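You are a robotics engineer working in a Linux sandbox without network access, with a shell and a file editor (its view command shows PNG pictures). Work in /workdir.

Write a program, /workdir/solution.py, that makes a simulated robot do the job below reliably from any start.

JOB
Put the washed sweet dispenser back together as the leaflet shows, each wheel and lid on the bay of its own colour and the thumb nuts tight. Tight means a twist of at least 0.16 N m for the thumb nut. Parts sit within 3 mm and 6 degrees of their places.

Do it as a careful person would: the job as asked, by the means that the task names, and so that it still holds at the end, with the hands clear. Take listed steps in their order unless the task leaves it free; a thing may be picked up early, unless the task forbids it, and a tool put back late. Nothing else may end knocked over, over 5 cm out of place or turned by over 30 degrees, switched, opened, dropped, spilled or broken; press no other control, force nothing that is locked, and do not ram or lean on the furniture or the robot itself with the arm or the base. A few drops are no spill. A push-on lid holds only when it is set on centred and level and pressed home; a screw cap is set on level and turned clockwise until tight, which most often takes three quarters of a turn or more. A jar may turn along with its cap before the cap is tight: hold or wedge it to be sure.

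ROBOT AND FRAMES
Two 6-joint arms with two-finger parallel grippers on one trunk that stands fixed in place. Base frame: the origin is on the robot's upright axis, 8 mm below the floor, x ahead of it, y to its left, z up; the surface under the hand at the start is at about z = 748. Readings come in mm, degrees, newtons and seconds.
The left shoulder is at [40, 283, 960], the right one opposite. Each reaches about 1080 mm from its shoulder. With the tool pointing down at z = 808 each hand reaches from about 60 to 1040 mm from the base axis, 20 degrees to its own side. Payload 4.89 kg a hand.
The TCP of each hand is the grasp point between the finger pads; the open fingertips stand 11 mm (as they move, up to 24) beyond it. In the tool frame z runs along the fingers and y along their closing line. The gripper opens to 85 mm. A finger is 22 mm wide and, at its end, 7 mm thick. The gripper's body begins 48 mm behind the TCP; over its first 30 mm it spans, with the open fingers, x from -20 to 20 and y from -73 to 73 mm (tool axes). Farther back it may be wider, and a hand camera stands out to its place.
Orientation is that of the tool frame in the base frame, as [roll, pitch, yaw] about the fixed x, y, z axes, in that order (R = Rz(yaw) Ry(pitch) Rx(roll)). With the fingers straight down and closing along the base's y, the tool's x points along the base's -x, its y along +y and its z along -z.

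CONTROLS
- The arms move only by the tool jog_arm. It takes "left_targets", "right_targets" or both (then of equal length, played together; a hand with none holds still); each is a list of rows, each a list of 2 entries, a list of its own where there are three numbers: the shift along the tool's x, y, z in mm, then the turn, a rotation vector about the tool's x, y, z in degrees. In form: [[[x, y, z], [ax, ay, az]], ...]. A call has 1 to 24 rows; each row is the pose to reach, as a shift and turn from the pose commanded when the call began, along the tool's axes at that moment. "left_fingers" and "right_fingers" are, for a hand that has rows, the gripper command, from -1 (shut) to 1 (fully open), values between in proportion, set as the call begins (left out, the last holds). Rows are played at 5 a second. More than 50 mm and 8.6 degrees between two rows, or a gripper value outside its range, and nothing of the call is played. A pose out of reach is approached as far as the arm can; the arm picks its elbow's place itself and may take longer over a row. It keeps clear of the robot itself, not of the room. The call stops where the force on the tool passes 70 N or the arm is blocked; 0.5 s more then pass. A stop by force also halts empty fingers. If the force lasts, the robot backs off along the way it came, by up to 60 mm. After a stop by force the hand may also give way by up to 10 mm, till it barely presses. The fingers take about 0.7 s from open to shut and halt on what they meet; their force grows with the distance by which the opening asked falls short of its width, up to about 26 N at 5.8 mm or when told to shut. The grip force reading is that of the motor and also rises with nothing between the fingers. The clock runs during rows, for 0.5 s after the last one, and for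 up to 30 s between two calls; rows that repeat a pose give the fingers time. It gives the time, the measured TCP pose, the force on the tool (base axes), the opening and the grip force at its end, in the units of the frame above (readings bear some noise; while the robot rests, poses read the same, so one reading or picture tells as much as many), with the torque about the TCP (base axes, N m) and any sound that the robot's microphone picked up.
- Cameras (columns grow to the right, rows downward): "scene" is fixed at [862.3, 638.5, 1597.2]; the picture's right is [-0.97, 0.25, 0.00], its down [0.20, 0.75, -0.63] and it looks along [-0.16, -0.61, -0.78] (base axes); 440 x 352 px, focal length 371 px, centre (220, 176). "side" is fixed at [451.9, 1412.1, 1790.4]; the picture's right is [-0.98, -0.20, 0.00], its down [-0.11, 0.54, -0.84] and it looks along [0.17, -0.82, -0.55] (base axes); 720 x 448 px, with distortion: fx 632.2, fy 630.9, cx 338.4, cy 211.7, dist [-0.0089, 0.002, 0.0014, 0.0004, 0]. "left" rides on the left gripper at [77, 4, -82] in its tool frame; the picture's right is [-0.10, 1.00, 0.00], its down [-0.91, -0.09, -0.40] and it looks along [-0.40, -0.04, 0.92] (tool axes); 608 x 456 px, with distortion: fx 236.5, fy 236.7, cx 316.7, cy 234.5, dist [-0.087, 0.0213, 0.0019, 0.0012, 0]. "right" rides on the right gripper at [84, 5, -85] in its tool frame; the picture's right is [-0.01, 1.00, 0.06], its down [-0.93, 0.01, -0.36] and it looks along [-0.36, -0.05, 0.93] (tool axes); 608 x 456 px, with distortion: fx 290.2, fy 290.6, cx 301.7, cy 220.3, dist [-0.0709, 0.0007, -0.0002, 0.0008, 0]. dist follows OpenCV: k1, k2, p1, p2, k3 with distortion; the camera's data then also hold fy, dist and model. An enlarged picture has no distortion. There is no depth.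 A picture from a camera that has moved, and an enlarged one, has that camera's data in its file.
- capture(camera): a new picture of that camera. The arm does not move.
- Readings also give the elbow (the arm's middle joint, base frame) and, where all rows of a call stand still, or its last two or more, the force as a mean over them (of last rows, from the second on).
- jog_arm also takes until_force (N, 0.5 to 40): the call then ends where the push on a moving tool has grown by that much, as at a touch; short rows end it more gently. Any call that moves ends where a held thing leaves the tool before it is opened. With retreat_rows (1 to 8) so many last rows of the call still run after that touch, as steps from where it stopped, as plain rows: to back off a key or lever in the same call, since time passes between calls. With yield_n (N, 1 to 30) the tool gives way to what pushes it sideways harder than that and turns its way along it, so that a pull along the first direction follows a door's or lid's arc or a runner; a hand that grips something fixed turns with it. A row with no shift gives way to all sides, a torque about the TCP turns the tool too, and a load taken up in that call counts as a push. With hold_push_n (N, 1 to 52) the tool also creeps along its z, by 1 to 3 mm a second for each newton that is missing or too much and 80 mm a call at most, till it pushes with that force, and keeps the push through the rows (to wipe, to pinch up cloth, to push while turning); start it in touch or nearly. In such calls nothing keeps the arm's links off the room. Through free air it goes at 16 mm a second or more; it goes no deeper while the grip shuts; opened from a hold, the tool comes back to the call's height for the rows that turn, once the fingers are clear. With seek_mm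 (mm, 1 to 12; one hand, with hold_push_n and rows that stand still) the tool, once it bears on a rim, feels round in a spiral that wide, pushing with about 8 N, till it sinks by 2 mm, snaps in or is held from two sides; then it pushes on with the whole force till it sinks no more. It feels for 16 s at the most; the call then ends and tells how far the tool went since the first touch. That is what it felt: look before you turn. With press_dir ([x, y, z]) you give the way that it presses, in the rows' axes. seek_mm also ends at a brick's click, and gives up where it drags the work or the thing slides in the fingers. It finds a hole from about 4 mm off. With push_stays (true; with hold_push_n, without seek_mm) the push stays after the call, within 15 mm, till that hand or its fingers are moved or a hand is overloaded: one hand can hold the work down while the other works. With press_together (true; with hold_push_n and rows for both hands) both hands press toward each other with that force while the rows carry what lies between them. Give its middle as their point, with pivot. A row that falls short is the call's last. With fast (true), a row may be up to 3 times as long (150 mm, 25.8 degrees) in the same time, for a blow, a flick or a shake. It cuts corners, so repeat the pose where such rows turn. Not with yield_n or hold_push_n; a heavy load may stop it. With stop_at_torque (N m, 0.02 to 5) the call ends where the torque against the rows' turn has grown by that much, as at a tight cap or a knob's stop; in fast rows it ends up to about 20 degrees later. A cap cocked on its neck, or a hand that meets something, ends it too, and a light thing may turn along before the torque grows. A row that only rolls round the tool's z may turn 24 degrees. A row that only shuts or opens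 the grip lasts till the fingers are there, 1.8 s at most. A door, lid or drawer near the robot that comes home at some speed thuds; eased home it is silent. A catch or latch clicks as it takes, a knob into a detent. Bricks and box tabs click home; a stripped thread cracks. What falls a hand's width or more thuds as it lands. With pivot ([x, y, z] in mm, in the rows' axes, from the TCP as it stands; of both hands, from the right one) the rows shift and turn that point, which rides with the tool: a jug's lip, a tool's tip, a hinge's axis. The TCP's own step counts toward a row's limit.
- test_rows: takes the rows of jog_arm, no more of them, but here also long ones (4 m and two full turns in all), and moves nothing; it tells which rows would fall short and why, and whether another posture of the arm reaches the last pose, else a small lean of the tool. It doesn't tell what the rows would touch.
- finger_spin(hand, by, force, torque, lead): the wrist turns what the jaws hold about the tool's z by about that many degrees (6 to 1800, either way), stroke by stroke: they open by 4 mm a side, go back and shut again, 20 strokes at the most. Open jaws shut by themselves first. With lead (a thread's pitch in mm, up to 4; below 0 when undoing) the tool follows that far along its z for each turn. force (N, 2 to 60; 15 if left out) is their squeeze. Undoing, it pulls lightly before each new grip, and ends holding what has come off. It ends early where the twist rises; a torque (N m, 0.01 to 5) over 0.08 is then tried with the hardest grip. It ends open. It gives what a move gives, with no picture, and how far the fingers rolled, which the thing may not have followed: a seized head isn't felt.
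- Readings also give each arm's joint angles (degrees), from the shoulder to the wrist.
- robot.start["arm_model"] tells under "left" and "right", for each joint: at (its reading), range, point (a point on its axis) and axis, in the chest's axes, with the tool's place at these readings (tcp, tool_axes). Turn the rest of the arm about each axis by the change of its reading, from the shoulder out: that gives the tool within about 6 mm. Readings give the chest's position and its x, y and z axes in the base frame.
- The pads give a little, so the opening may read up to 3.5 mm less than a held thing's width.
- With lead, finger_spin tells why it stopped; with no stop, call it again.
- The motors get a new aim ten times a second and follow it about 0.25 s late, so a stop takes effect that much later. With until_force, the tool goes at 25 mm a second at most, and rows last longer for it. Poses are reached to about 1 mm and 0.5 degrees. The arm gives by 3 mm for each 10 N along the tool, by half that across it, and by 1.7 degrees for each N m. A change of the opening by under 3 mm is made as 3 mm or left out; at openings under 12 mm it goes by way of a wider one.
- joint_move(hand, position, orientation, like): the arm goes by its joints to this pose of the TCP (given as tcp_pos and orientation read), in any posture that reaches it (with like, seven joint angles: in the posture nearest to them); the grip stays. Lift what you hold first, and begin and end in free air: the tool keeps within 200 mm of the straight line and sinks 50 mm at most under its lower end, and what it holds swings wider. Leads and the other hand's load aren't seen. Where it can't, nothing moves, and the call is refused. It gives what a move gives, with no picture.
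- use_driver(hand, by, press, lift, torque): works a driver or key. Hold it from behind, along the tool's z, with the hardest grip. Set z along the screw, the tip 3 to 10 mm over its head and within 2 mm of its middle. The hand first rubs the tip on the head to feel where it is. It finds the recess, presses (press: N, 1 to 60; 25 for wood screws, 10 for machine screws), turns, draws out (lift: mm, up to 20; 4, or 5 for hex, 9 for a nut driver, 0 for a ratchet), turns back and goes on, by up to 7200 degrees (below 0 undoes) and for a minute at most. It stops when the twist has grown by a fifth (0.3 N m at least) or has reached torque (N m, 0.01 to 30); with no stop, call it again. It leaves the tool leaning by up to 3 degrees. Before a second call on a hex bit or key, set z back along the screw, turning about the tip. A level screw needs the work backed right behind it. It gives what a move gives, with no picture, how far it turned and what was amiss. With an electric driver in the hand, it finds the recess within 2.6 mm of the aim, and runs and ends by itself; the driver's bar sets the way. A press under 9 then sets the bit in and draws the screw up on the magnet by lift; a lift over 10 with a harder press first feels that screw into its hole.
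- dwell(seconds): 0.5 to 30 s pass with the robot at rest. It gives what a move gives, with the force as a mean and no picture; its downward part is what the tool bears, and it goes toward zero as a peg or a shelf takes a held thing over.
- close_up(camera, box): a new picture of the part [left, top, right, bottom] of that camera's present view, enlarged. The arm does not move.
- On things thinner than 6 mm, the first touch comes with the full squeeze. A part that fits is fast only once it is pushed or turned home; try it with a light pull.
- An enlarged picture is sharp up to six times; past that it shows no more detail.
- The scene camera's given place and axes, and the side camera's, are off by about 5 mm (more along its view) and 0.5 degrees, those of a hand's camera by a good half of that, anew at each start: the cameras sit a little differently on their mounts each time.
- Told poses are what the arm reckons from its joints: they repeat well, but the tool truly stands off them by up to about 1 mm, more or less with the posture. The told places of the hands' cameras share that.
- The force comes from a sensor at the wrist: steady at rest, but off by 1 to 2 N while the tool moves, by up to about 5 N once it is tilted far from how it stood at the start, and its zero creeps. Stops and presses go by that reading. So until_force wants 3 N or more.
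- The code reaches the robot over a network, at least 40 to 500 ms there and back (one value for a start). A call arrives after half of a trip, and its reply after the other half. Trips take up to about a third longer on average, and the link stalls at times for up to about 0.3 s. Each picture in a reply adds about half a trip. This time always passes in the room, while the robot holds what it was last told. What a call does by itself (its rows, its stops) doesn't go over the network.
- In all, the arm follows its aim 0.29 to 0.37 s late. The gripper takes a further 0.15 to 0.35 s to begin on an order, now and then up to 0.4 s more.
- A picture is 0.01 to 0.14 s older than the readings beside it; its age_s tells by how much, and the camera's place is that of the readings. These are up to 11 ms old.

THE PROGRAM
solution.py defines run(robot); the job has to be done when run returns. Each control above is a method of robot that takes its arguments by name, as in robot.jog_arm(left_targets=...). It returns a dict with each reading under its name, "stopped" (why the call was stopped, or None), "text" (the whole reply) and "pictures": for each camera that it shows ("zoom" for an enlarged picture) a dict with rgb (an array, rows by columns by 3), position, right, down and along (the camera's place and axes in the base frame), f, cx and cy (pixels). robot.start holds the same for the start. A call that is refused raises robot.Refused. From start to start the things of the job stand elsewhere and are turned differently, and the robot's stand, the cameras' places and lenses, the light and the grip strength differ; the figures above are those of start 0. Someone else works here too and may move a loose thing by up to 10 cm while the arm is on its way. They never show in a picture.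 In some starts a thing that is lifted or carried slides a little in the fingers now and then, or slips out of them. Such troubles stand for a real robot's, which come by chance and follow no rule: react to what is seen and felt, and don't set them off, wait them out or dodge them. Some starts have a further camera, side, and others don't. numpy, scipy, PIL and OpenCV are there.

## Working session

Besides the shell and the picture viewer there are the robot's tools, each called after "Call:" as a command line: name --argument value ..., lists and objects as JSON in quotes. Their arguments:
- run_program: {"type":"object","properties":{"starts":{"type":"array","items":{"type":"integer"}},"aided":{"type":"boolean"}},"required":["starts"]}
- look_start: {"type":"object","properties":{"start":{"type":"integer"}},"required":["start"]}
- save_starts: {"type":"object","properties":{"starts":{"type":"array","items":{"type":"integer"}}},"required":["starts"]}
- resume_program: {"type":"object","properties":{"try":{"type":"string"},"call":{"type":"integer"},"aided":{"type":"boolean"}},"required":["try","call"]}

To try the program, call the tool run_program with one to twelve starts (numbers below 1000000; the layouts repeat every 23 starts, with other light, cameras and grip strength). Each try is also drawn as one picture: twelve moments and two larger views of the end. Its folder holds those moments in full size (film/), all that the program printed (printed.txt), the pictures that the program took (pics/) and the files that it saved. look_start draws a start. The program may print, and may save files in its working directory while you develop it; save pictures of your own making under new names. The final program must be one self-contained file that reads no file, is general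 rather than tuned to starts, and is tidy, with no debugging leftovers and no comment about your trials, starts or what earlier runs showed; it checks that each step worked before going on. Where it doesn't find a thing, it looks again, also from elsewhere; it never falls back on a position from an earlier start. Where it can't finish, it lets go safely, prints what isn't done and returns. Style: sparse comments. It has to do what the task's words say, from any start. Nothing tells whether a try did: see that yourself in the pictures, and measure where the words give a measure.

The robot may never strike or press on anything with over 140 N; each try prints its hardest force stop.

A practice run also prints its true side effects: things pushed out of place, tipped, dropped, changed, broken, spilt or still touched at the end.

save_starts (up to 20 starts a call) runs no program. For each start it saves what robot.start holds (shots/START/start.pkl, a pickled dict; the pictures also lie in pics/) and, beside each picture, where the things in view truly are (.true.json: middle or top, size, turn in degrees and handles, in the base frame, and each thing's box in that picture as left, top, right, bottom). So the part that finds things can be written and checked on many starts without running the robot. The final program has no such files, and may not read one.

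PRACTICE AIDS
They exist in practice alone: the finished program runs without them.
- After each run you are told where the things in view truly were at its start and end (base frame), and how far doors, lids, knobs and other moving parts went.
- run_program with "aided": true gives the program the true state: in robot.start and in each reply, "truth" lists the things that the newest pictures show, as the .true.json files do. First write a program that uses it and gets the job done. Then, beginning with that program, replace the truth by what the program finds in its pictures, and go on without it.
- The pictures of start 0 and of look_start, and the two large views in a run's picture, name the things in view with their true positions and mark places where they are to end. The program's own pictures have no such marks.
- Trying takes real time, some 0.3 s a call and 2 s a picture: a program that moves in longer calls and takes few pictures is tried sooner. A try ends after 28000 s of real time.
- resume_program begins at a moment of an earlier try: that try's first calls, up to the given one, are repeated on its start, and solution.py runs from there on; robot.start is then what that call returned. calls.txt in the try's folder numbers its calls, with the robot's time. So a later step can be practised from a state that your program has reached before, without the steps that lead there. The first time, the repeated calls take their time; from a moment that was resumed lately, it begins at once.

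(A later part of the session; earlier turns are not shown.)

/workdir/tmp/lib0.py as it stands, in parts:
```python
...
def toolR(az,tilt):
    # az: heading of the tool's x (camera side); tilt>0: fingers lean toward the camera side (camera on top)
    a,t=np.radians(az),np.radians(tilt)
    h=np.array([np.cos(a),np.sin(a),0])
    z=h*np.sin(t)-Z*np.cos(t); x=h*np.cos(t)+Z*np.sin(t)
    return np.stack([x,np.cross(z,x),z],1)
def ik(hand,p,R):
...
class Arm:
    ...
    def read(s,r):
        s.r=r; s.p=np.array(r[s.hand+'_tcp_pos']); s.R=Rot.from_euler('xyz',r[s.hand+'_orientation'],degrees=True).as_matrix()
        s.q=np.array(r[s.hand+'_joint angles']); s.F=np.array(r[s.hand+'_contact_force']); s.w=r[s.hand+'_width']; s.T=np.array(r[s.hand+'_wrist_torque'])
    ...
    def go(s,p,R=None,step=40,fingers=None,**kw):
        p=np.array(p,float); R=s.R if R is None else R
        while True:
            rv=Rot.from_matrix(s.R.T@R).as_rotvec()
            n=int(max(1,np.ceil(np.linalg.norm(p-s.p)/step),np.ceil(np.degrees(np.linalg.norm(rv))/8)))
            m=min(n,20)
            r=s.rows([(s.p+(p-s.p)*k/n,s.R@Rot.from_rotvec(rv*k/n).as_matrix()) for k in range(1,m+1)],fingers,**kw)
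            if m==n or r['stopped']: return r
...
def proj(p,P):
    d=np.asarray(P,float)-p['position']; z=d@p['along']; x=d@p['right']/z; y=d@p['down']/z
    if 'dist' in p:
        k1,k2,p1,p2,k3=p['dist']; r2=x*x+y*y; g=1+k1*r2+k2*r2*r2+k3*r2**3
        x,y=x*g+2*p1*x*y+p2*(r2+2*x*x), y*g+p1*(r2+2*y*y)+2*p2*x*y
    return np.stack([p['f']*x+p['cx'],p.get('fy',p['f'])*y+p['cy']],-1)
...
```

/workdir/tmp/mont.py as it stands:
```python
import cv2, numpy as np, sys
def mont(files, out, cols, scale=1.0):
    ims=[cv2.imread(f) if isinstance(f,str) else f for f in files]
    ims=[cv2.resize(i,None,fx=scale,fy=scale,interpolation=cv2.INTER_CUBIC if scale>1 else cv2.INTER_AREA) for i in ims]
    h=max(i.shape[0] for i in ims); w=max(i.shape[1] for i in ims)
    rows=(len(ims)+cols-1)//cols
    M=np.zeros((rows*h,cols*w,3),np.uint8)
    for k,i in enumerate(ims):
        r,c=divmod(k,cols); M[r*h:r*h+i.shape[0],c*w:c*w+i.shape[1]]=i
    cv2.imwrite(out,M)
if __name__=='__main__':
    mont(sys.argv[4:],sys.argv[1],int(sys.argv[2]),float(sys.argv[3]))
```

View /workdir/tmp/a.png

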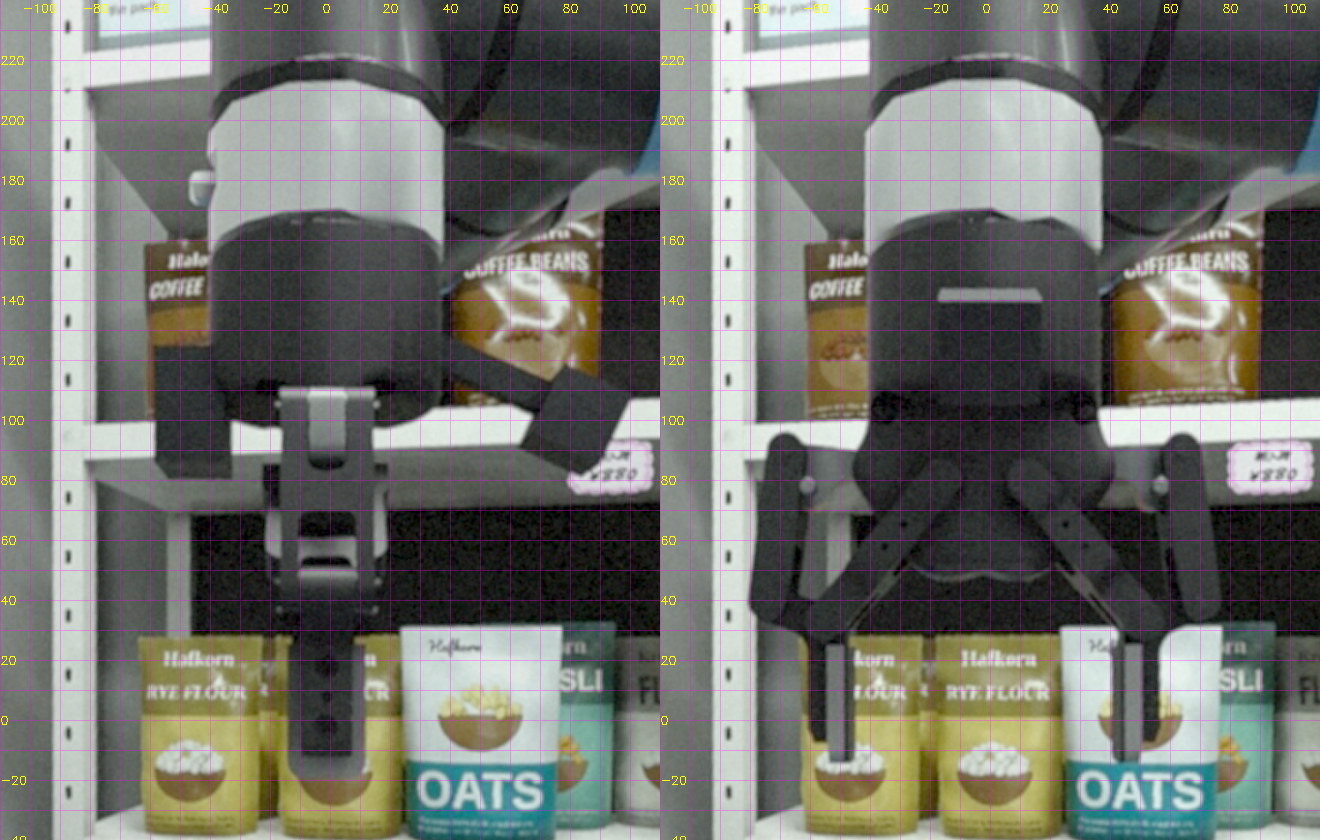

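View /workdir/tmp/b.png

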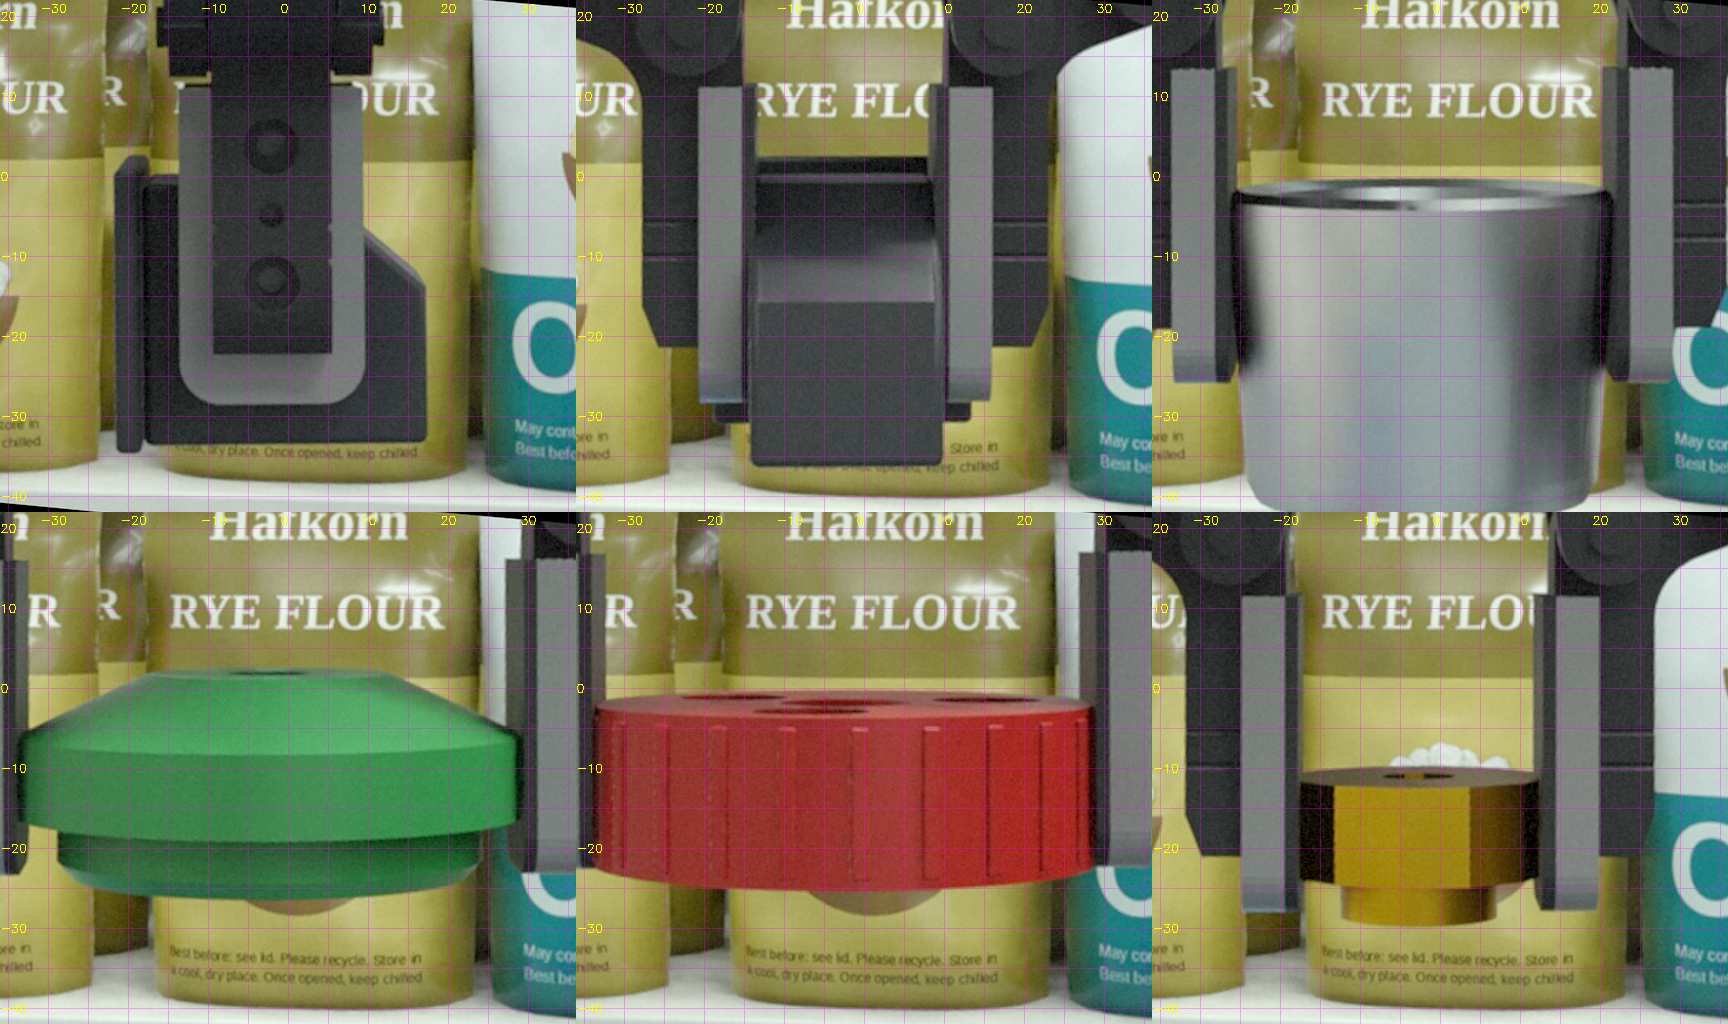

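```bash
cd /workdir
cat > tmp/rings.py <<'E'
import sys; sys.path.insert(0,'tmp')
from lib0 import *
from mont import mont
import json
def ortho(p,z,step=2.,x=(250,1150),y=(-850,600)):
    X,Y=np.meshgrid(np.arange(x[0],x[1],step),np.arange(y[0],y[1],step),indexing='ij')
    P=np.stack([X,Y,X*0+z],-1); uv=proj(p,P).astype('f4')
    d=P-p['position']; uv[(d@p['along'])<0.5*np.linalg.norm(d,axis=-1)]=-9
    return cv2.remap(p['rgb'],uv[...,0],uv[...,1],cv2.INTER_LINEAR)
def hues(im):
    r,g,b=np.moveaxis(im.astype('f4'),-1,0); t=r+g+b+60
    return [np.clip(m,0,0.2)*5 for m in ((r-np.maximum(g*1.3,b))/t,(np.minimum(r,g*1.25)-b-np.maximum(g-r,0))/t,(g-np.maximum(r,b))/t*1.5)]
def find(p,z):
    H=hues(ortho(p,z))
    yy,xx=np.mgrid[-20:21,-20:21]*2.; r=np.hypot(xx,yy)
    ring=((r>19)&(r<27)).astype('f4'); ring/=ring.sum(); inn=(r<14).astype('f4'); inn/=inn.sum(); out=((r>31)&(r<36)).astype('f4'); out/=out.sum()
    M=[cv2.dilate(cv2.filter2D(h,-1,ring-1.5*inn-out),np.ones((3,3))) for h in H]
    M=[np.sqrt(np.maximum(m,0)) for m in M]
    best=(0,)
    pk=np.argwhere((M[1]==cv2.dilate(M[1],np.ones((9,9))))&(M[1]>0.2))
    A,D=np.meshgrid(np.radians(np.arange(0,360,1.)),np.arange(78,96,1.5)); di=np.round(D*np.cos(A)/2).astype(int); dj=np.round(D*np.sin(A)/2).astype(int)
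    Mp=[np.pad(m,60) for m in M]
    for i,j in pk:
        sc=Mp[0][i+60+di,j+60+dj]*Mp[2][i+60-di,j+60-dj]*M[1][i,j]
        k=np.unravel_index(sc.argmax(),sc.shape)
        if sc[k]>best[0]: best=(float(sc[k]),250+2*i,-850+2*j,np.degrees(A[k])-90,D[k])
    return best
if __name__=='__main__':
  out={}
  for s in range(20):
    st=pickle.load(open(f'shots/{s}/start.pkl','rb'))
    T=json.load(open(f'shots/{s}/pics/000_side.true.json'))['things']
    z=T[0]['foot_top_z'][0]; sc=[t['size'][2] for t in T if t['name']=='hopper'][0]/90
    res={c:find(p,z+12) for c,p in st['pictures'].items()}
    b=max(res.values()); a=np.radians(b[3]); f=np.array([np.cos(a),np.sin(a)]); l=np.array([-f[1],f[0]])
    rods=[np.array(b[1:3])+f*78*sc+l*k*91*sc for k in (1,0,-1)]
    D=lambda q:[int(np.hypot(q[0]-60,q[1]-y)) for y in (420,-420)]
    far=sorted([(min(D(t['centre'])),t['name'].split()[-1]) for t in T])[::-1]
    print(s,[round(r[0],2) for r in res.values()],np.round(b[1:]),round(sc,2),'rods',[D(r) for r in rods],far[:4])
    out[s]=dict(c=b[1:3],yaw=b[3],z=z,s=sc)
  pickle.dump(out,open('tmp/bases.pkl','wb'))
E
python3 tmp/rings.py
```

```text
0 [0.38, 0.59, 0.25, 0] [756. -18. -10.  88.] 1.0 rods [[867, 922], [895, 864], [930, 813]] [(1004, 'hopper'), (971, 'hopper'), (911, 'spout'), (881, 'hopper')]
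1 [0.0, 0.01, 0.39, 0.58] [ 684. -188.  -90.   86.] 0.97 rods [[986, 728], [925, 643], [868, 558]] [(996, 'hopper'), (941, 'spout'), (927, 'wheel'), (862, 'wheel')]
2 [0.39, 0.02, 0.43, 0.47] [602. -70. -81.  92.] 1.01 rods [[850, 705], [793, 617], [744, 530]] [(963, 'lid'), (957, 'hopper'), (870, 'cup'), (846, 'wheel')]
3 [0.32, 0.75, 0.31, 0.49] [ 652. -392.  -41.   87.] 0.97 rods [[1063, 708], [1078, 649], [1100, 597]] [(907, 'hopper'), (847, 'cup'), (834, 'nut'), (777, 'lid')]
4 [0.53, 0.6, 0.43, 0.53] [774. -10. -28.  81.] 0.93 rods [[906, 934], [906, 864], [914, 797]] [(1058, 'hopper'), (974, 'hopper'), (946, 'lid'), (852, 'wheel')]
5 [0.53, 0.09, 0.46, 0.41] [694.  -8. -63.  82.] 0.92 rods [[869, 835], [828, 751], [794, 668]] [(1046, 'cup'), (1001, 'hopper'), (943, 'hopper'), (936, 'nut')]
6 [0.44, 0.44, 0.6, 0.36] [ 728. -184.  -15.   84.] 0.96 rods [[933, 819], [967, 771], [1007, 729]] [(981, 'lid'), (967, 'hopper'), (908, 'hopper'), (845, 'cup')]
7 [0.37, 0.39, 0.22, 0.45] [ 618. -422.  -18.   90.] 1.01 rods [[1021, 664], [1072, 633], [1129, 615]] [(839, 'hopper'), (808, 'cup'), (793, 'hopper'), (763, 'wheel')]
8 [0.4, 0.51, 0.43, 0.13] [762. -80. -22.  80.] 0.91 rods [[916, 889], [931, 829], [952, 773]] [(997, 'hopper'), (958, 'lid'), (952, 'hopper'), (882, 'hopper')]
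9 [0.48, 0.0, 0.42, 0.51] [756. 130.   6.  87.] 0.98 rods [[786, 999], [821, 952], [864, 911]] [(991, 'hopper'), (953, 'lid'), (936, 'wheel'), (891, 'lid')]
10 [0.46, 0.07, 0.52, 0.04] [650.  34. -78.  84.] 0.93 rods [[816, 796], [758, 716], [705, 637]] [(960, 'hopper'), (916, 'wheel'), (915, 'hopper'), (888, 'wheel')]
11 [0.08, 0.44, 0.36, 0.0] [740. 160. -18.  80.] 0.89 rods [[797, 999], [797, 931], [805, 867]] [(1051, 'lid'), (951, 'wheel'), (917, 'hopper'), (870, 'lid')]
12 [0.26, 0.15, 0.66, 0.41] [602. 158. -54.  88.] 0.99 rods [[713, 871], [670, 781], [638, 691]] [(933, 'hopper'), (832, 'wheel'), (815, 'wheel'), (768, 'nut')]
13 [0.63, 0.03, 0.46, 0.34] [712. -84. -80.  82.] 0.93 rods [[935, 798], [879, 715], [828, 632]] [(1020, 'hopper'), (1009, 'hopper'), (935, 'wheel'), (920, 'lid')]
14 [0.34, 0.13, 0.36, 0.37] [750.  30.  -5.  92.] 1.02 rods [[834, 944], [865, 887], [905, 838]] [(962, 'spout'), (952, 'hopper'), (883, 'hopper'), (858, 'hopper')]
15 [0.25, 0.13, 0.56, 0.11] [642. 140. -69.  81.] 0.92 rods [[755, 862], [699, 782], [650, 703]] [(1019, 'wheel'), (898, 'lid'), (836, 'hopper'), (817, 'hopper')]
16 [0.46, 0.01, 0.49, 0.0] [ 656. -226.  264.   84.] 0.96 rods [[993, 683], [929, 600], [870, 518]] [(937, 'wheel'), (864, 'hopper'), (806, 'lid'), (794, 'hopper')]
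17 [0.39, 0.06, 0.61, 0.29] [592.  72. -51.  86.] 0.96 rods [[735, 810], [707, 723], [688, 636]] [(1022, 'hopper'), (899, 'hopper'), (819, 'lid'), (755, 'wheel')]
18 [0.48, 0.36, 0.12, 0.35] [754.  80.   8.  81.] 0.89 rods [[791, 955], [831, 917], [876, 885]] [(982, 'hopper'), (973, 'wheel'), (894, 'hopper'), (856, 'cup')]
19 [0.17, 0.03, 0.51, 0.58] [674. -56. -89.  82.] 0.91 rods [[886, 757], [823, 681], [764, 606]] [(999, 'hopper'), (959, 'wheel'), (925, 'hopper'), (924, 'spout')]
```

Call:
save_starts --starts '[23,24,27,28,34,46,50,57]'

```text
shots/23: start.pkl, pics/000_scene.true.json, pics/000_right.true.json, pics/000_left.true.json, pics/000_side.true.json
shots/24: start.pkl, pics/000_scene.true.json, pics/000_right.true.json, pics/000_left.true.json, pics/000_side.true.json
shots/27: start.pkl, pics/000_scene.true.json, pics/000_right.true.json, pics/000_left.true.json, pics/000_side.true.json
shots/28: start.pkl, pics/000_scene.true.json, pics/000_right.true.json, pics/000_left.true.json, pics/000_side.true.json
shots/34: start.pkl, pics/000_scene.true.json, pics/000_right.true.json, pics/000_left.true.json, pics/000_side.true.json
shots/46: start.pkl, pics/000_scene.true.json, pics/000_right.true.json, pics/000_left.true.json, pics/000_side.true.json
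shots/50: start.pkl, pics/000_scene.true.json, pics/000_right.true.json, pics/000_left.true.json, pics/000_side.true.json
shots/57: start.pkl, pics/000_scene.true.json, pics/000_right.true.json, pics/000_left.true.json, pics/000_side.true.json
```

```bash
cd /workdir; python3 - <<'E'
import json,pickle,numpy as np
for g in [(0,23,46),(4,27,50),(11,34,57)]:
  for s in g:
    T=json.load(open(f'shots/{s}/pics/000_scene.true.json'))['things']
    st=pickle.load(open(f'shots/{s}/start.pkl','rb'))
    print(s,list(st['pictures']),st['pictures']['scene']['position'],st['left_tcp_pos'],[ (t['name'].split()[-1],[int(x) for x in t['centre']]) for t in T[:6]],T[0]['size'])
E
```

```text
0 ['scene', 'right', 'left', 'side'] [ 862.3  638.5 1597.2] [516.5, 217.6, 1087.6] [('cup', [637, -151, 766]), ('spout', [918, -112, 765]), ('wheel', [916, -313, 758]), ('hopper', [976, -8, 793]), ('lid', [630, -1, 760]), ('cup', [903, 249, 766])] [48.0, 47.0, 36.0]
23 ['scene', 'right', 'left', 'side'] [1235.   690.6 1887.2] [680.2, 394.5, 1040.1] [('cup', [637, -151, 766]), ('spout', [918, -112, 765]), ('wheel', [916, -313, 758]), ('hopper', [976, -8, 793]), ('lid', [630, -1, 760]), ('cup', [903, 249, 766])] [48.0, 47.0, 36.0]
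46 ['scene', 'right', 'left', 'side'] [ 656.9  539.4 1687.1] [583.1, 269.4, 1089.4] [('cup', [637, -151, 766]), ('spout', [918, -112, 765]), ('wheel', [916, -313, 758]), ('hopper', [976, -8, 793]), ('lid', [630, -1, 760]), ('cup', [903, 249, 766])] [48.0, 47.0, 36.0]
4 ['scene', 'right', 'left', 'side'] [ 145.1 -127.6 1544.9] [598.6, 247.8, 1111.0] [('cup', [750, -312, 764]), ('spout', [723, 132, 763]), ('wheel', [653, -192, 756]), ('hopper', [1041, -23, 789]), ('lid', [621, -107, 758]), ('cup', [894, 316, 764])] [44.0, 43.0, 34.0]
27 ['scene', 'right', 'left', 'side'] [1012.6  497.9 1610.2] [546.7, 123.9, 1027.0] [('cup', [750, -312, 764]), ('spout', [723, 131, 763]), ('wheel', [653, -192, 756]), ('hopper', [1041, -23, 789]), ('lid', [621, -107, 758]), ('cup', [895, 316, 764])] [44.0, 43.0, 34.0]
50 ['scene', 'right', 'left', 'side'] [1108.7  615.4 1441.9] [545.4, 128.5, 1098.8] [('cup', [750, -312, 764]), ('spout', [723, 132, 763]), ('wheel', [653, -192, 756]), ('hopper', [1041, -23, 789]), ('lid', [621, -107, 758]), ('cup', [894, 316, 764])] [44.0, 43.0, 34.0]
11 ['scene', 'right', 'left', 'side'] [ 998.  -549.5 1451. ] [720.9, 337.6, 1005.6] [('cup', [679, -128, 751]), ('spout', [881, -151, 750]), ('wheel', [684, 419, 743]), ('hopper', [943, 172, 775]), ('lid', [603, 241, 746]), ('cup', [574, 406, 751])] [42.0, 41.0, 32.0]
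34 ['scene', 'right', 'left', 'side'] [ 365.7 1105.5 1658.9] [619.6, 355.5, 1077.0] [('cup', [679, -128, 751]), ('spout', [881, -151, 750]), ('wheel', [684, 419, 743]), ('hopper', [943, 172, 775]), ('lid', [603, 241, 746]), ('cup', [574, 406, 751])] [42.0, 41.0, 32.0]
57 ['scene', 'right', 'left', 'side'] [ 197.1  708.5 1411.5] [578.3, 263.8, 1112.4] [('cup', [679, -128, 751]), ('spout', [881, -151, 750]), ('wheel', [684, 419, 743]), ('hopper', [943, 172, 775]), ('lid', [603, 241, 746]), ('cup', [574, 406, 751])] [42.0, 41.0, 32.0]
```

```bash
cd /workdir; cat >> tmp/lib0.py <<'E'
class Eye:
    def __init__(s,robot,arm):
        p=robot.start['pictures'][arm.hand]; s.arm=arm; s.robot=robot; s.p={k:v for k,v in p.items() if k!='rgb'}
        s.t=arm.R.T@(p['position']-arm.p); s.Q=arm.R.T@np.stack([p['right'],p['down'],p['along']],1)
    def cam(s):
        Q=s.arm.R@s.Q
        return dict(s.p,position=s.arm.p+s.arm.R@s.t,right=Q[:,0],down=Q[:,1],along=Q[:,2])
    def zoom(s,P,half):
        pic=s.cam(); u,v=proj(pic,P); w=pic['f']*half/((np.array(P)-pic['position'])@pic['along'])
        box=[int(max(0,u-w*4/3)),int(max(0,v-w)),int(min(608,u+w*4/3)),int(min(456,v+w))]
        r=s.robot.close_up(camera=s.arm.hand,box=box); s.arm.read(r); return r['pictures']['zoom']
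    def pose(s,P,dist,az,tilt,up=8):
        R=toolR(az,tilt); d=s.Q[:,2]*np.cos(np.radians(up))-s.Q[:,1]*np.sin(np.radians(up))
        return np.array(P)-R@(s.t+d*dist),R
E
cat > tmp/ex.py <<'E'
def run(robot):
    A=Arm(robot,'right'); B=Arm(robot,'left'); EA=Eye(robot,A); EB=Eye(robot,B)
    c=np.array([602,-70,741.]); yaw=-81; f=np.array([np.cos(np.radians(yaw)),np.sin(np.radians(yaw)),0]); l=np.cross(Z,f)
    W=lambda a,b,h: c+a*f+b*l+h*Z
    log=[]
    for arm,eye,other,park in ((A,EA,B,[400,450,1100]),(B,EB,A,[350,-450,1150])):
        other.go(other.p+[0,0,40]); other.go(park,toolR(180,0))
        for az,tilt,dist in [(99,0,340),(180,15,340),(240,20,340),(140,25,340),(99,-30,330),(150,-20,330),(200,-10,340)]:
            if arm is B: az-=0
            p,R=eye.pose(W(20,0,30),dist,az,tilt); p[2]=max(p[2],1020)
            if ik(arm.hand,p,R) is None or abs(ik(arm.hand,p,R)[6])>170: print('skip',az); continue
            arm.go(p,R); z=eye.zoom(W(15,0,30),120); log.append((arm.hand,arm.p,arm.R,z))
        if arm is A:
            for P,half,dist,az,tilt in [(W(38,0,70),26,170,99,22),(W(38,0,70),26,170,99,-35),(W(38,0,70),28,200,150,-30),(W(0,0,12),32,170,99,0),(W(78,0,222),16,140,99,-55),(W(78,0,222),16,140,170,-45),(W(78,91,222),16,140,120,-45),(W(78,-91,222),16,140,120,-45)]:
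                p,R=eye.pose(P,dist,az,tilt,up=14 if P[2]<900 else 5); print(p.round(),ik('right',p,R).round())
                if tilt==22: p=p+[0,0,0]+(-f*0); p[2]=1030
                arm.go([arm.p[0],arm.p[1],1050]); arm.go([p[0],p[1],1050],R); arm.go(p,R); z=eye.zoom(P,half); log.append((arm.hand,arm.p,arm.R,z))
            arm.go([arm.p[0],arm.p[1],1080])
    pickle.dump(log,open('log.pkl','wb'))
E
cat tmp/lib0.py tmp/ex.py > solution.py
```

```text
(no output)
```

Call:
run_program --starts '[2]'

```text
start 2: the program crashed; ended at 7 s after 4 calls; force stops 0; side effects: none; picture: runs/006_start2/film.png
truly, at the start (base frame, mm): catch cup middle [386.0, -6.0, 760.0], turned 76.0 degrees; spout middle [744.0, 92.0, 758.0], turned -154.0 degrees; portion wheel middle [846.0, 106.0, 751.0], turned -167.0 degrees; hopper middle [828.0, -204.0, 787.0], turned 55.0 degrees; hopper lid middle [815.0, -82.0, 754.0], turned 128.0 degrees; catch cup middle [835.0, 24.0, 760.0], turned 176.0 degrees; spout middle [429.0, -235.0, 758.0], turned -13.0 degrees; portion wheel middle [403.0, -117.0, 751.0], turned -7.0 degrees; hopper middle [715.0, -248.0, 787.0], turned -69.0 degrees; hopper lid middle [928.0, -1.0, 754.0], turned -49.0 degrees; catch cup middle [650.0, 67.0, 760.0], turned 68.0 degrees; spout middle [352.0, -200.0, 758.0], turned 4.0 degrees; portion wheel middle [614.0, -239.0, 751.0], turned -125.0 degrees; hopper middle [972.0, -128.0, 787.0], turned 56.0 degrees; hopper lid middle [551.0, 63.0, 754.0], turned 14.0 degrees; thumb nut middle [763.0, 40.0, 750.0], turned 64.0 degrees
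truly, at the end (base frame, mm): catch cup middle [386.0, -6.0, 760.0], turned 76.0 degrees; spout middle [744.0, 92.0, 758.0], turned -154.0 degrees; portion wheel middle [846.0, 106.0, 751.0], turned -167.0 degrees; hopper middle [828.0, -204.0, 787.0], turned 55.0 degrees; hopper lid middle [815.0, -82.0, 754.0], turned 128.0 degrees; catch cup middle [835.0, 24.0, 760.0], turned 176.0 degrees; spout middle [429.0, -235.0, 758.0], turned -13.0 degrees; portion wheel middle [403.0, -117.0, 751.0], turned -7.0 degrees; hopper middle [715.0, -248.0, 787.0], turned -69.0 degrees; hopper lid middle [928.0, -1.0, 754.0], turned -49.0 degrees; catch cup middle [650.0, 67.0, 760.0], turned 68.0 degrees; spout middle [352.0, -200.0, 758.0], turned 4.0 degrees; portion wheel middle [614.0, -239.0, 751.0], turned -125.0 degrees; hopper middle [972.0, -128.0, 787.0], turned 56.0 degrees; hopper lid middle [551.0, 63.0, 754.0], turned 14.0 degrees; thumb nut middle [763.0, 40.0, 750.0], turned 64.0 degrees
Traceback (most recent call last):
  File "solution.py", line 100, in run
    arm.go(p,R); z=eye.zoom(W(15,0,30),120); log.append((arm.hand,arm.p,arm.R,z))
                   ~~~~~~~~^^^^^^^^^^^^^^^^
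  File "solution.py", line 85, in zoom
    r=s.robot.close_up(camera=s.arm.hand,box=box); s.arm.read(r); return r['pictures']['zoom']
                                                   ~~~~~~~~~~^^^
  File "solution.py", line 31, in read
    s.r=r; s.p=np.array(r[s.hand+'_tcp_pos']); s.R=Rot.from_euler('xyz',r[s.hand+'_orientation'],degrees=True).as_matrix()
                        ~^^^^^^^^^^^^^^^^^^^
KeyError: 'right_tcp_pos'
```

```bash
cd /workdir; ls . runs/005*; cd runs/005_start2/pics;  Z=($(ls *zoom.png)); echo ${Z[@]}; python3 ../../../tmp/mont.py ../../../tmp/a.png 4 0.7 ${Z[@]:0:16}
```

```text
.:
pics
runs
shots
solution.py
start0
tmp
ls: cannot access 'runs/005*': No such file or directory
bash: cd: runs/005_start2/pics: No such file or directory
ls: cannot access '*zoom.png': No such file or directory
python3.13: can't open file '/workdir/../../../tmp/mont.py': [Errno 2] No such file or directory
```

```bash
cd /workdir; sed -i 's/box=box); s.arm.read(r); return/box=box); return/' tmp/lib0.py; cat tmp/lib0.py tmp/ex.py > solution.py
```

```text
(no output)
```

Call:
run_program --starts '[2]'

```text
start 2: the program ran to its end; ended at 98 s after 63 calls; force stops 1, the hardest at 131 N; side effects: none; picture: runs/007_start2/film.png
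truly, at the start (base frame, mm): catch cup middle [386.0, -6.0, 760.0], turned 76.0 degrees; spout middle [744.0, 92.0, 758.0], turned -154.0 degrees; portion wheel middle [846.0, 106.0, 751.0], turned -167.0 degrees; hopper middle [828.0, -204.0, 787.0], turned 55.0 degrees; hopper lid middle [815.0, -82.0, 754.0], turned 128.0 degrees; catch cup middle [835.0, 24.0, 760.0], turned 176.0 degrees; spout middle [429.0, -235.0, 758.0], turned -13.0 degrees; portion wheel middle [403.0, -117.0, 751.0], turned -7.0 degrees; hopper middle [715.0, -248.0, 787.0], turned -69.0 degrees; hopper lid middle [928.0, -1.0, 754.0], turned -49.0 degrees; catch cup middle [650.0, 67.0, 760.0], turned 68.0 degrees; spout middle [352.0, -200.0, 758.0], turned 4.0 degrees; portion wheel middle [614.0, -239.0, 751.0], turned -125.0 degrees; hopper middle [972.0, -128.0, 787.0], turned 56.0 degrees; hopper lid middle [551.0, 63.0, 754.0], turned 14.0 degrees; thumb nut middle [763.0, 40.0, 750.0], turned 64.0 degrees
truly, at the end (base frame, mm): catch cup middle [386.0, -6.0, 760.0], turned 76.0 degrees; spout middle [744.0, 92.0, 758.0], turned -154.0 degrees; portion wheel middle [846.0, 106.0, 751.0], turned -167.0 degrees; hopper middle [828.0, -204.0, 787.0], turned 55.0 degrees; hopper lid middle [815.0, -82.0, 754.0], turned 128.0 degrees; catch cup middle [835.0, 24.0, 760.0], turned 176.0 degrees; spout middle [429.0, -235.0, 758.0], turned -13.0 degrees; portion wheel middle [403.0, -117.0, 751.0], turned -7.0 degrees; hopper middle [715.0, -248.0, 787.0], turned -69.0 degrees; hopper lid middle [928.0, -1.0, 754.0], turned -49.0 degrees; catch cup middle [650.0, 67.0, 760.0], turned 68.0 degrees; spout middle [352.0, -200.0, 758.0], turned 4.0 degrees; portion wheel middle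 [614.0, -239.0, 751.0], turned -125.0 degrees; hopper middle [972.0, -128.0, 787.0], turned 56.0 degrees; hopper lid middle [551.0, 63.0, 754.0], turned 14.0 degrees; thumb nut middle [763.0, 40.0, 750.0], turned 64.0 degrees
[ 618. -170.  873.] [  3.  24.   0. 105. 126.  68.  83.]
[605. -90. 898.] [ 31.  35.   0.  83. 104. 122. 116.]
[581. -92. 920.] [ 29.  22.   0. 108. 147. 116.  56.]
[ 608. -105.  834.] [ 18.  30.   0.  99. 130.  90.  99.]
stopped stopped in row 6 (right hand): the force on the tool passed its limit at 131 N (the readings are from after the stop); the commanded pose is now the measured one
[ 609. -124. 1008.] [ 33.  34.   0.  73.  77. 139. 127.]
[ 599. -146. 1011.] [ 23.  12.   0. 119. 171. 113.  25.]
[ 695. -120. 1011.] [ 28.  33.   0.  78. 112. 135.  88.]
[ 516. -149. 1011.] [ 35.  13.   0. 105. 113. 135.  97.]
skip 140
```

```bash
cd /workdir; D=$(ls -d runs/* | tail -1); ls . $D; cd $D/pics;  Z=($(ls *zoom.png)); echo ${Z[@]}; python3 /workdir/tmp/mont.py /workdir/tmp/a.png 4 0.7 ${Z[@]:0:16}
```

```text
.:
pics
runs
shots
solution.py
start0
tmp

runs/007_start2:
calls.txt
film
film.png
log.pkl
pics
printed.txt
solution.py
005_zoom.png 007_zoom.png 010_zoom.png 012_zoom.png 015_zoom.png 017_zoom.png 020_zoom.png 025_zoom.png 030_zoom.png 035_zoom.png 040_zoom.png 045_zoom.png 050_zoom.png 055_zoom.png 059_zoom.png 066_zoom.png 068_zoom.png 071_zoom.png 073_zoom.png 076_zoom.png 078_zoom.png
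```

```bash
cd /workdir; cd runs/007_start2/pics;  Z=($(ls *zoom.png)); python3 /workdir/tmp/mont.py /workdir/tmp/a.png 4 0.6 ${Z[@]:0:7} ${Z[@]:15:5};  python3 /workdir/tmp/mont.py /workdir/tmp/b.png 3 1 ${Z[@]:7:6}
```

```text
(no output)
```

View /workdir/tmp/a.png

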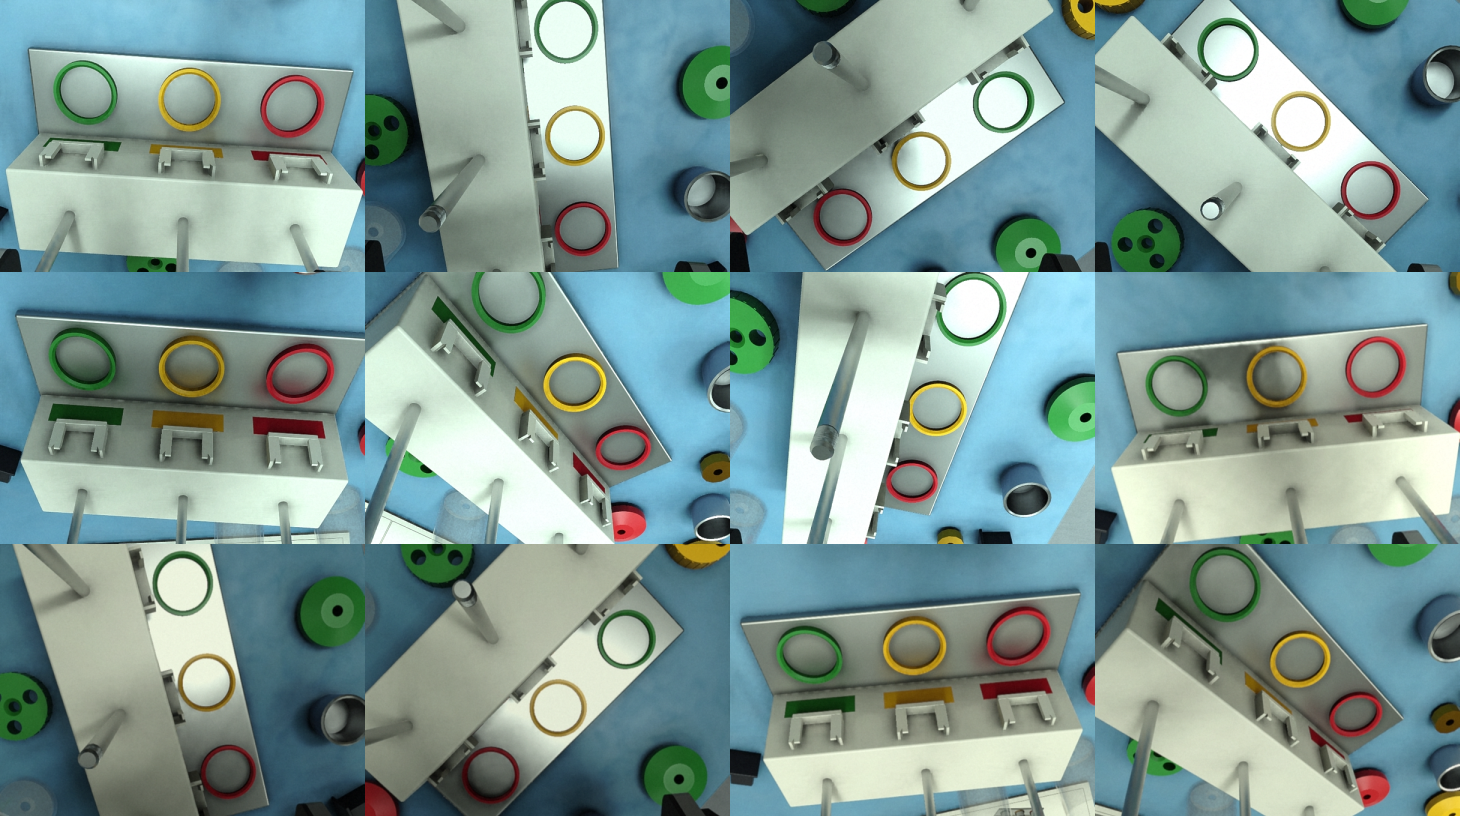

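View /workdir/tmp/b.png

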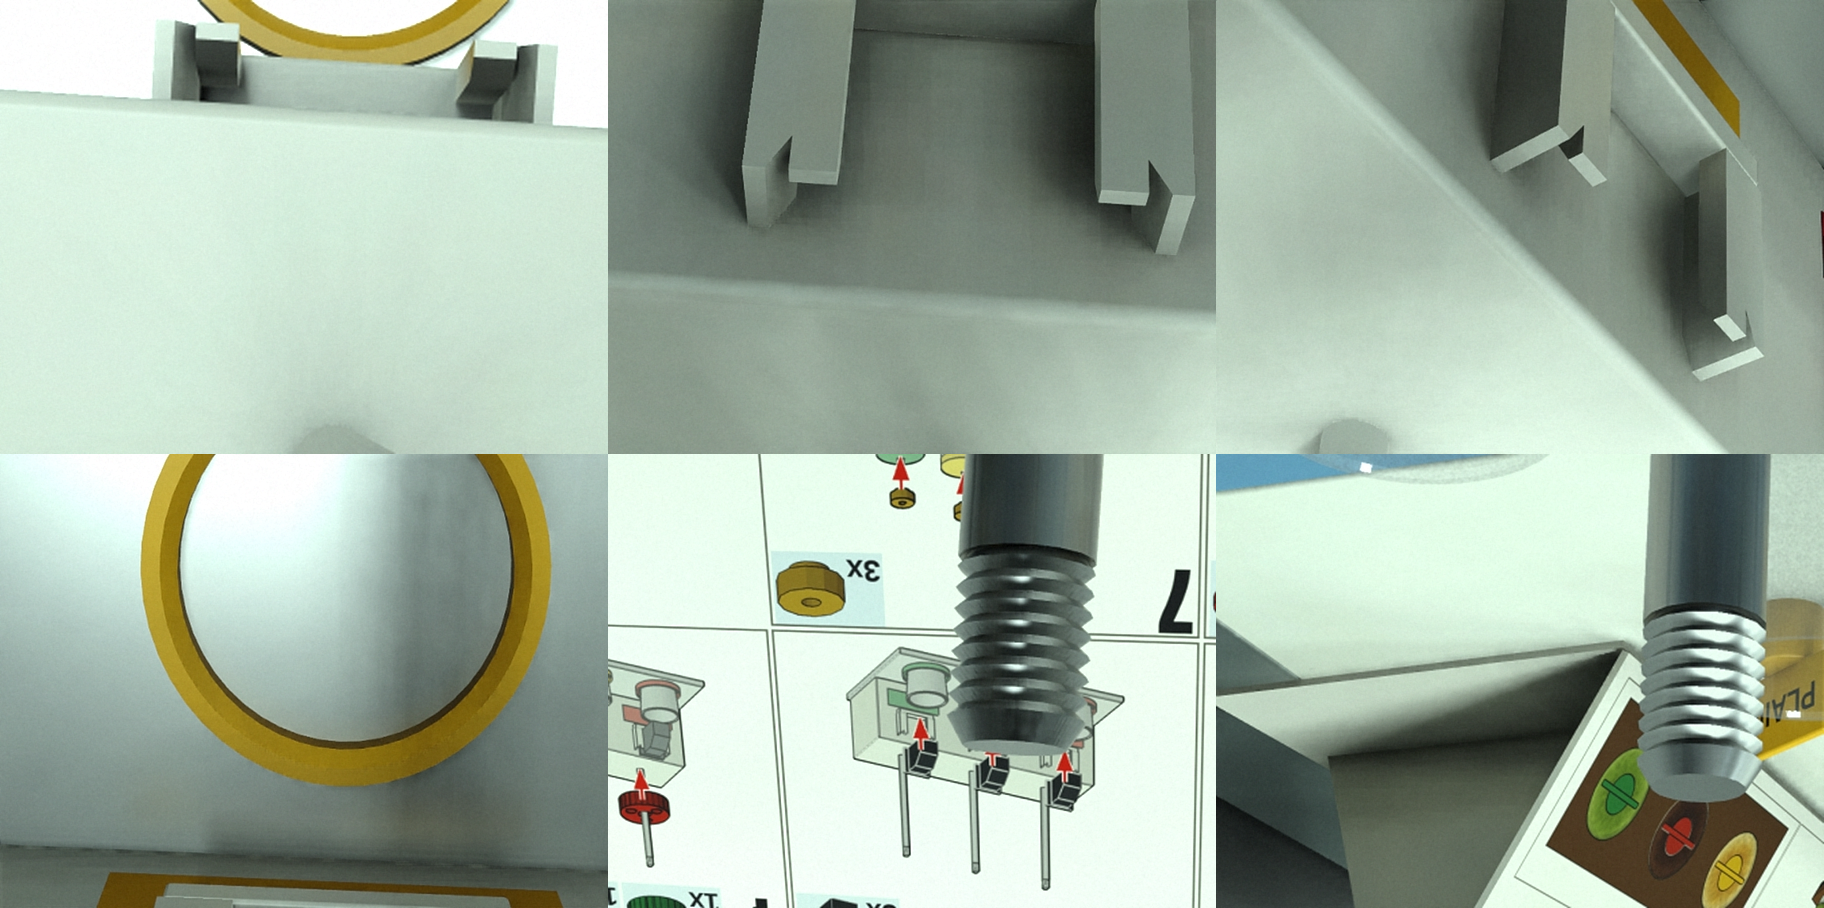

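```bash
cd /workdir; cat > tmp/ba.py <<'E'
import sys; sys.path.insert(0,'tmp')
from lib0 import *
from scipy.optimize import least_squares
from scipy.ndimage import map_coordinates
def fix(p,d):
    Q=np.stack([p['right'],p['down'],p['along']],1); U,_,V=np.linalg.svd(Q); Q=U@V
    Q2=Q@Rot.from_rotvec(d[3:]*0.002).as_matrix()
    return dict(p,position=p['position']+Q@d[:3],right=Q2[:,0],down=Q2[:,1],along=Q2[:,2])
def frame(b):
    a=np.radians(b[3]); f=np.array([np.cos(a),np.sin(a),0]); return np.array(b[:3]),np.stack([f,np.cross(Z,f),Z],1)*b[4]
def chroma(im,k):
    r,g,b=np.moveaxis(cv2.GaussianBlur(im.astype('f4'),(0,0),0.8),-1,0); t=r+g+b+30
    return [(r-g)/t,((r+g)/2-b)/t,(g-(r+b)/2)/t][k]
def edges(F,uv,n,L):
    s=np.arange(-L,L+.1,0.5); pts=uv[:,None]+s[None,:,None]*n[:,None]
    pr=map_coordinates(F,[pts[...,1],pts[...,0]],order=1,mode='nearest')
    g=pr[:,:-4]-pr[:,4:]; s=s[2:-2]
    i=np.clip(g.argmax(1),1,len(s)-2); k=np.arange(len(i)); a,b,c=g[k,i-1],g[k,i],g[k,i+1]
    off=s[i]+0.25*(a-c)/np.minimum(a-2*b+c,-1e-6).clip(-9,-1e-6)
    ok=(b>0.04)&(b>=a)&(b>=c)&(uv>L).all(1)&(uv[:,0]<F.shape[1]-L)&(uv[:,1]<F.shape[0]-L)
    return uv+off[:,None]*n,ok
def ba(views,b0,free_geo=True):
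    th=np.arange(48)*np.pi/24; rad=np.stack([np.cos(th),np.sin(th),0*th],1)
    hands=sorted({h for h,_ in views})
    x=np.r_[b0,26.,5.,13.5,np.zeros(6*len(hands))]
    Fs=[[chroma(p['rgb'],k) for k in range(3)] for _,p in views]
    def model(x,k,near):
        O,M=frame(x[:5]); return O+(rad*x[5]+[0,91*(1-k),0]+np.where(near,x[6],x[7])[:,None]*Z)@M.T
    cam=lambda x,i: fix(views[i][1],x[8+6*hands.index(views[i][0]):][:6])
    for L in (25,14,7,4,3):
        obs=[]
        for i in range(len(views)):
            c=cam(x,i); O,M=frame(x[:5])
            for k in range(3):
                P=model(x,k,np.zeros(48,bool)); near=((c['position']-P)*(rad@M.T)).sum(1)>0
                P=model(x,k,near); uv=proj(c,P); t=proj(c,P+np.cross(Z,rad@M.T))-uv; n=np.stack([t[:,1],-t[:,0]],1); n/=np.linalg.norm(n,axis=1)[:,None]
                n*=np.sign(((proj(c,P+rad@M.T)-uv)*n).sum(1))[:,None]
                e,ok=edges(Fs[i][k],uv,n,L); obs.append((i,k,near,e,n,ok))
        def res(x):
            cs=[cam(x,i) for i in range(len(views))]
            return np.concatenate([((proj(cs[i],model(x,k,near))-e)*n).sum(1)[ok] for i,k,near,e,n,ok in obs]+[x[8:]/3,[(x[5]-26)*(1 if L<10 else 30),(x[6]-5)*50,(x[7]-13.5)*(1 if L<10 else 30)]])
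        r=least_squares(res,x,loss='soft_l1',f_scale=0.5); x=r.x
    print(len(r.fun),np.median(abs(r.fun)).round(3),x.round(3))
    return x,[cam(x,i) for i in range(len(views))],hands
if __name__=='__main__':
    np.set_printoptions(suppress=True,linewidth=200)
    log=pickle.load(open('runs/007_start2/log.pkl','rb'))
    V=[(h,z) for h,p,R,z in log]
    b0=[602,-70,741,-81,1.01]
    x,c,hs=ba(V[:7],b0); xr=x
    ba(V[15:],b0)
    ba([V[i] for i in (0,1,4,3)],b0)
    pickle.dump((xr,[fix(z,xr[8:14]) for h,z in V[:15]]),open('tmp/ba2.pkl','wb'))
    for h,p,R,z in log[:3]+log[15:18]:
        Q=np.stack([z['right'],z['down'],z['along']],1); print((R.T@(z['position']-p)).round(2),Rot.from_matrix(R.T@Q).as_rotvec(degrees=True).round(2))
E
python3 tmp/ba.py
```

```text
955 0.247 [605.966 -58.042 744.931 -79.944   0.999  26.921   5.     11.482   1.071   0.529   5.86   -1.428   2.004   1.041]
833 0.297 [606.222 -57.442 747.147 -80.074   0.988  26.777   5.     11.213   4.128  -1.762   1.417  -0.908  -0.979   0.863]
567 0.245 [605.895 -58.178 744.845 -79.971   0.998  26.916   5.     11.796   1.096   0.638   6.31   -1.202   1.75    1.331]
[ 81.69  -2.16 -81.88] [-23.63 -22.86  83.21]
[ 82.68  -1.99 -81.71] [-23.75 -23.03  83.34]
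[ 82.77  -1.89 -81.97] [-23.76 -23.04  83.35]
[ 79.2   -0.74 -83.65] [-23.29 -17.91  92.62]
[ 79.02  -0.56 -83.69] [-23.25 -17.89  92.81]
[ 79.05  -0.68 -83.37] [-23.29 -17.89  92.74]
```

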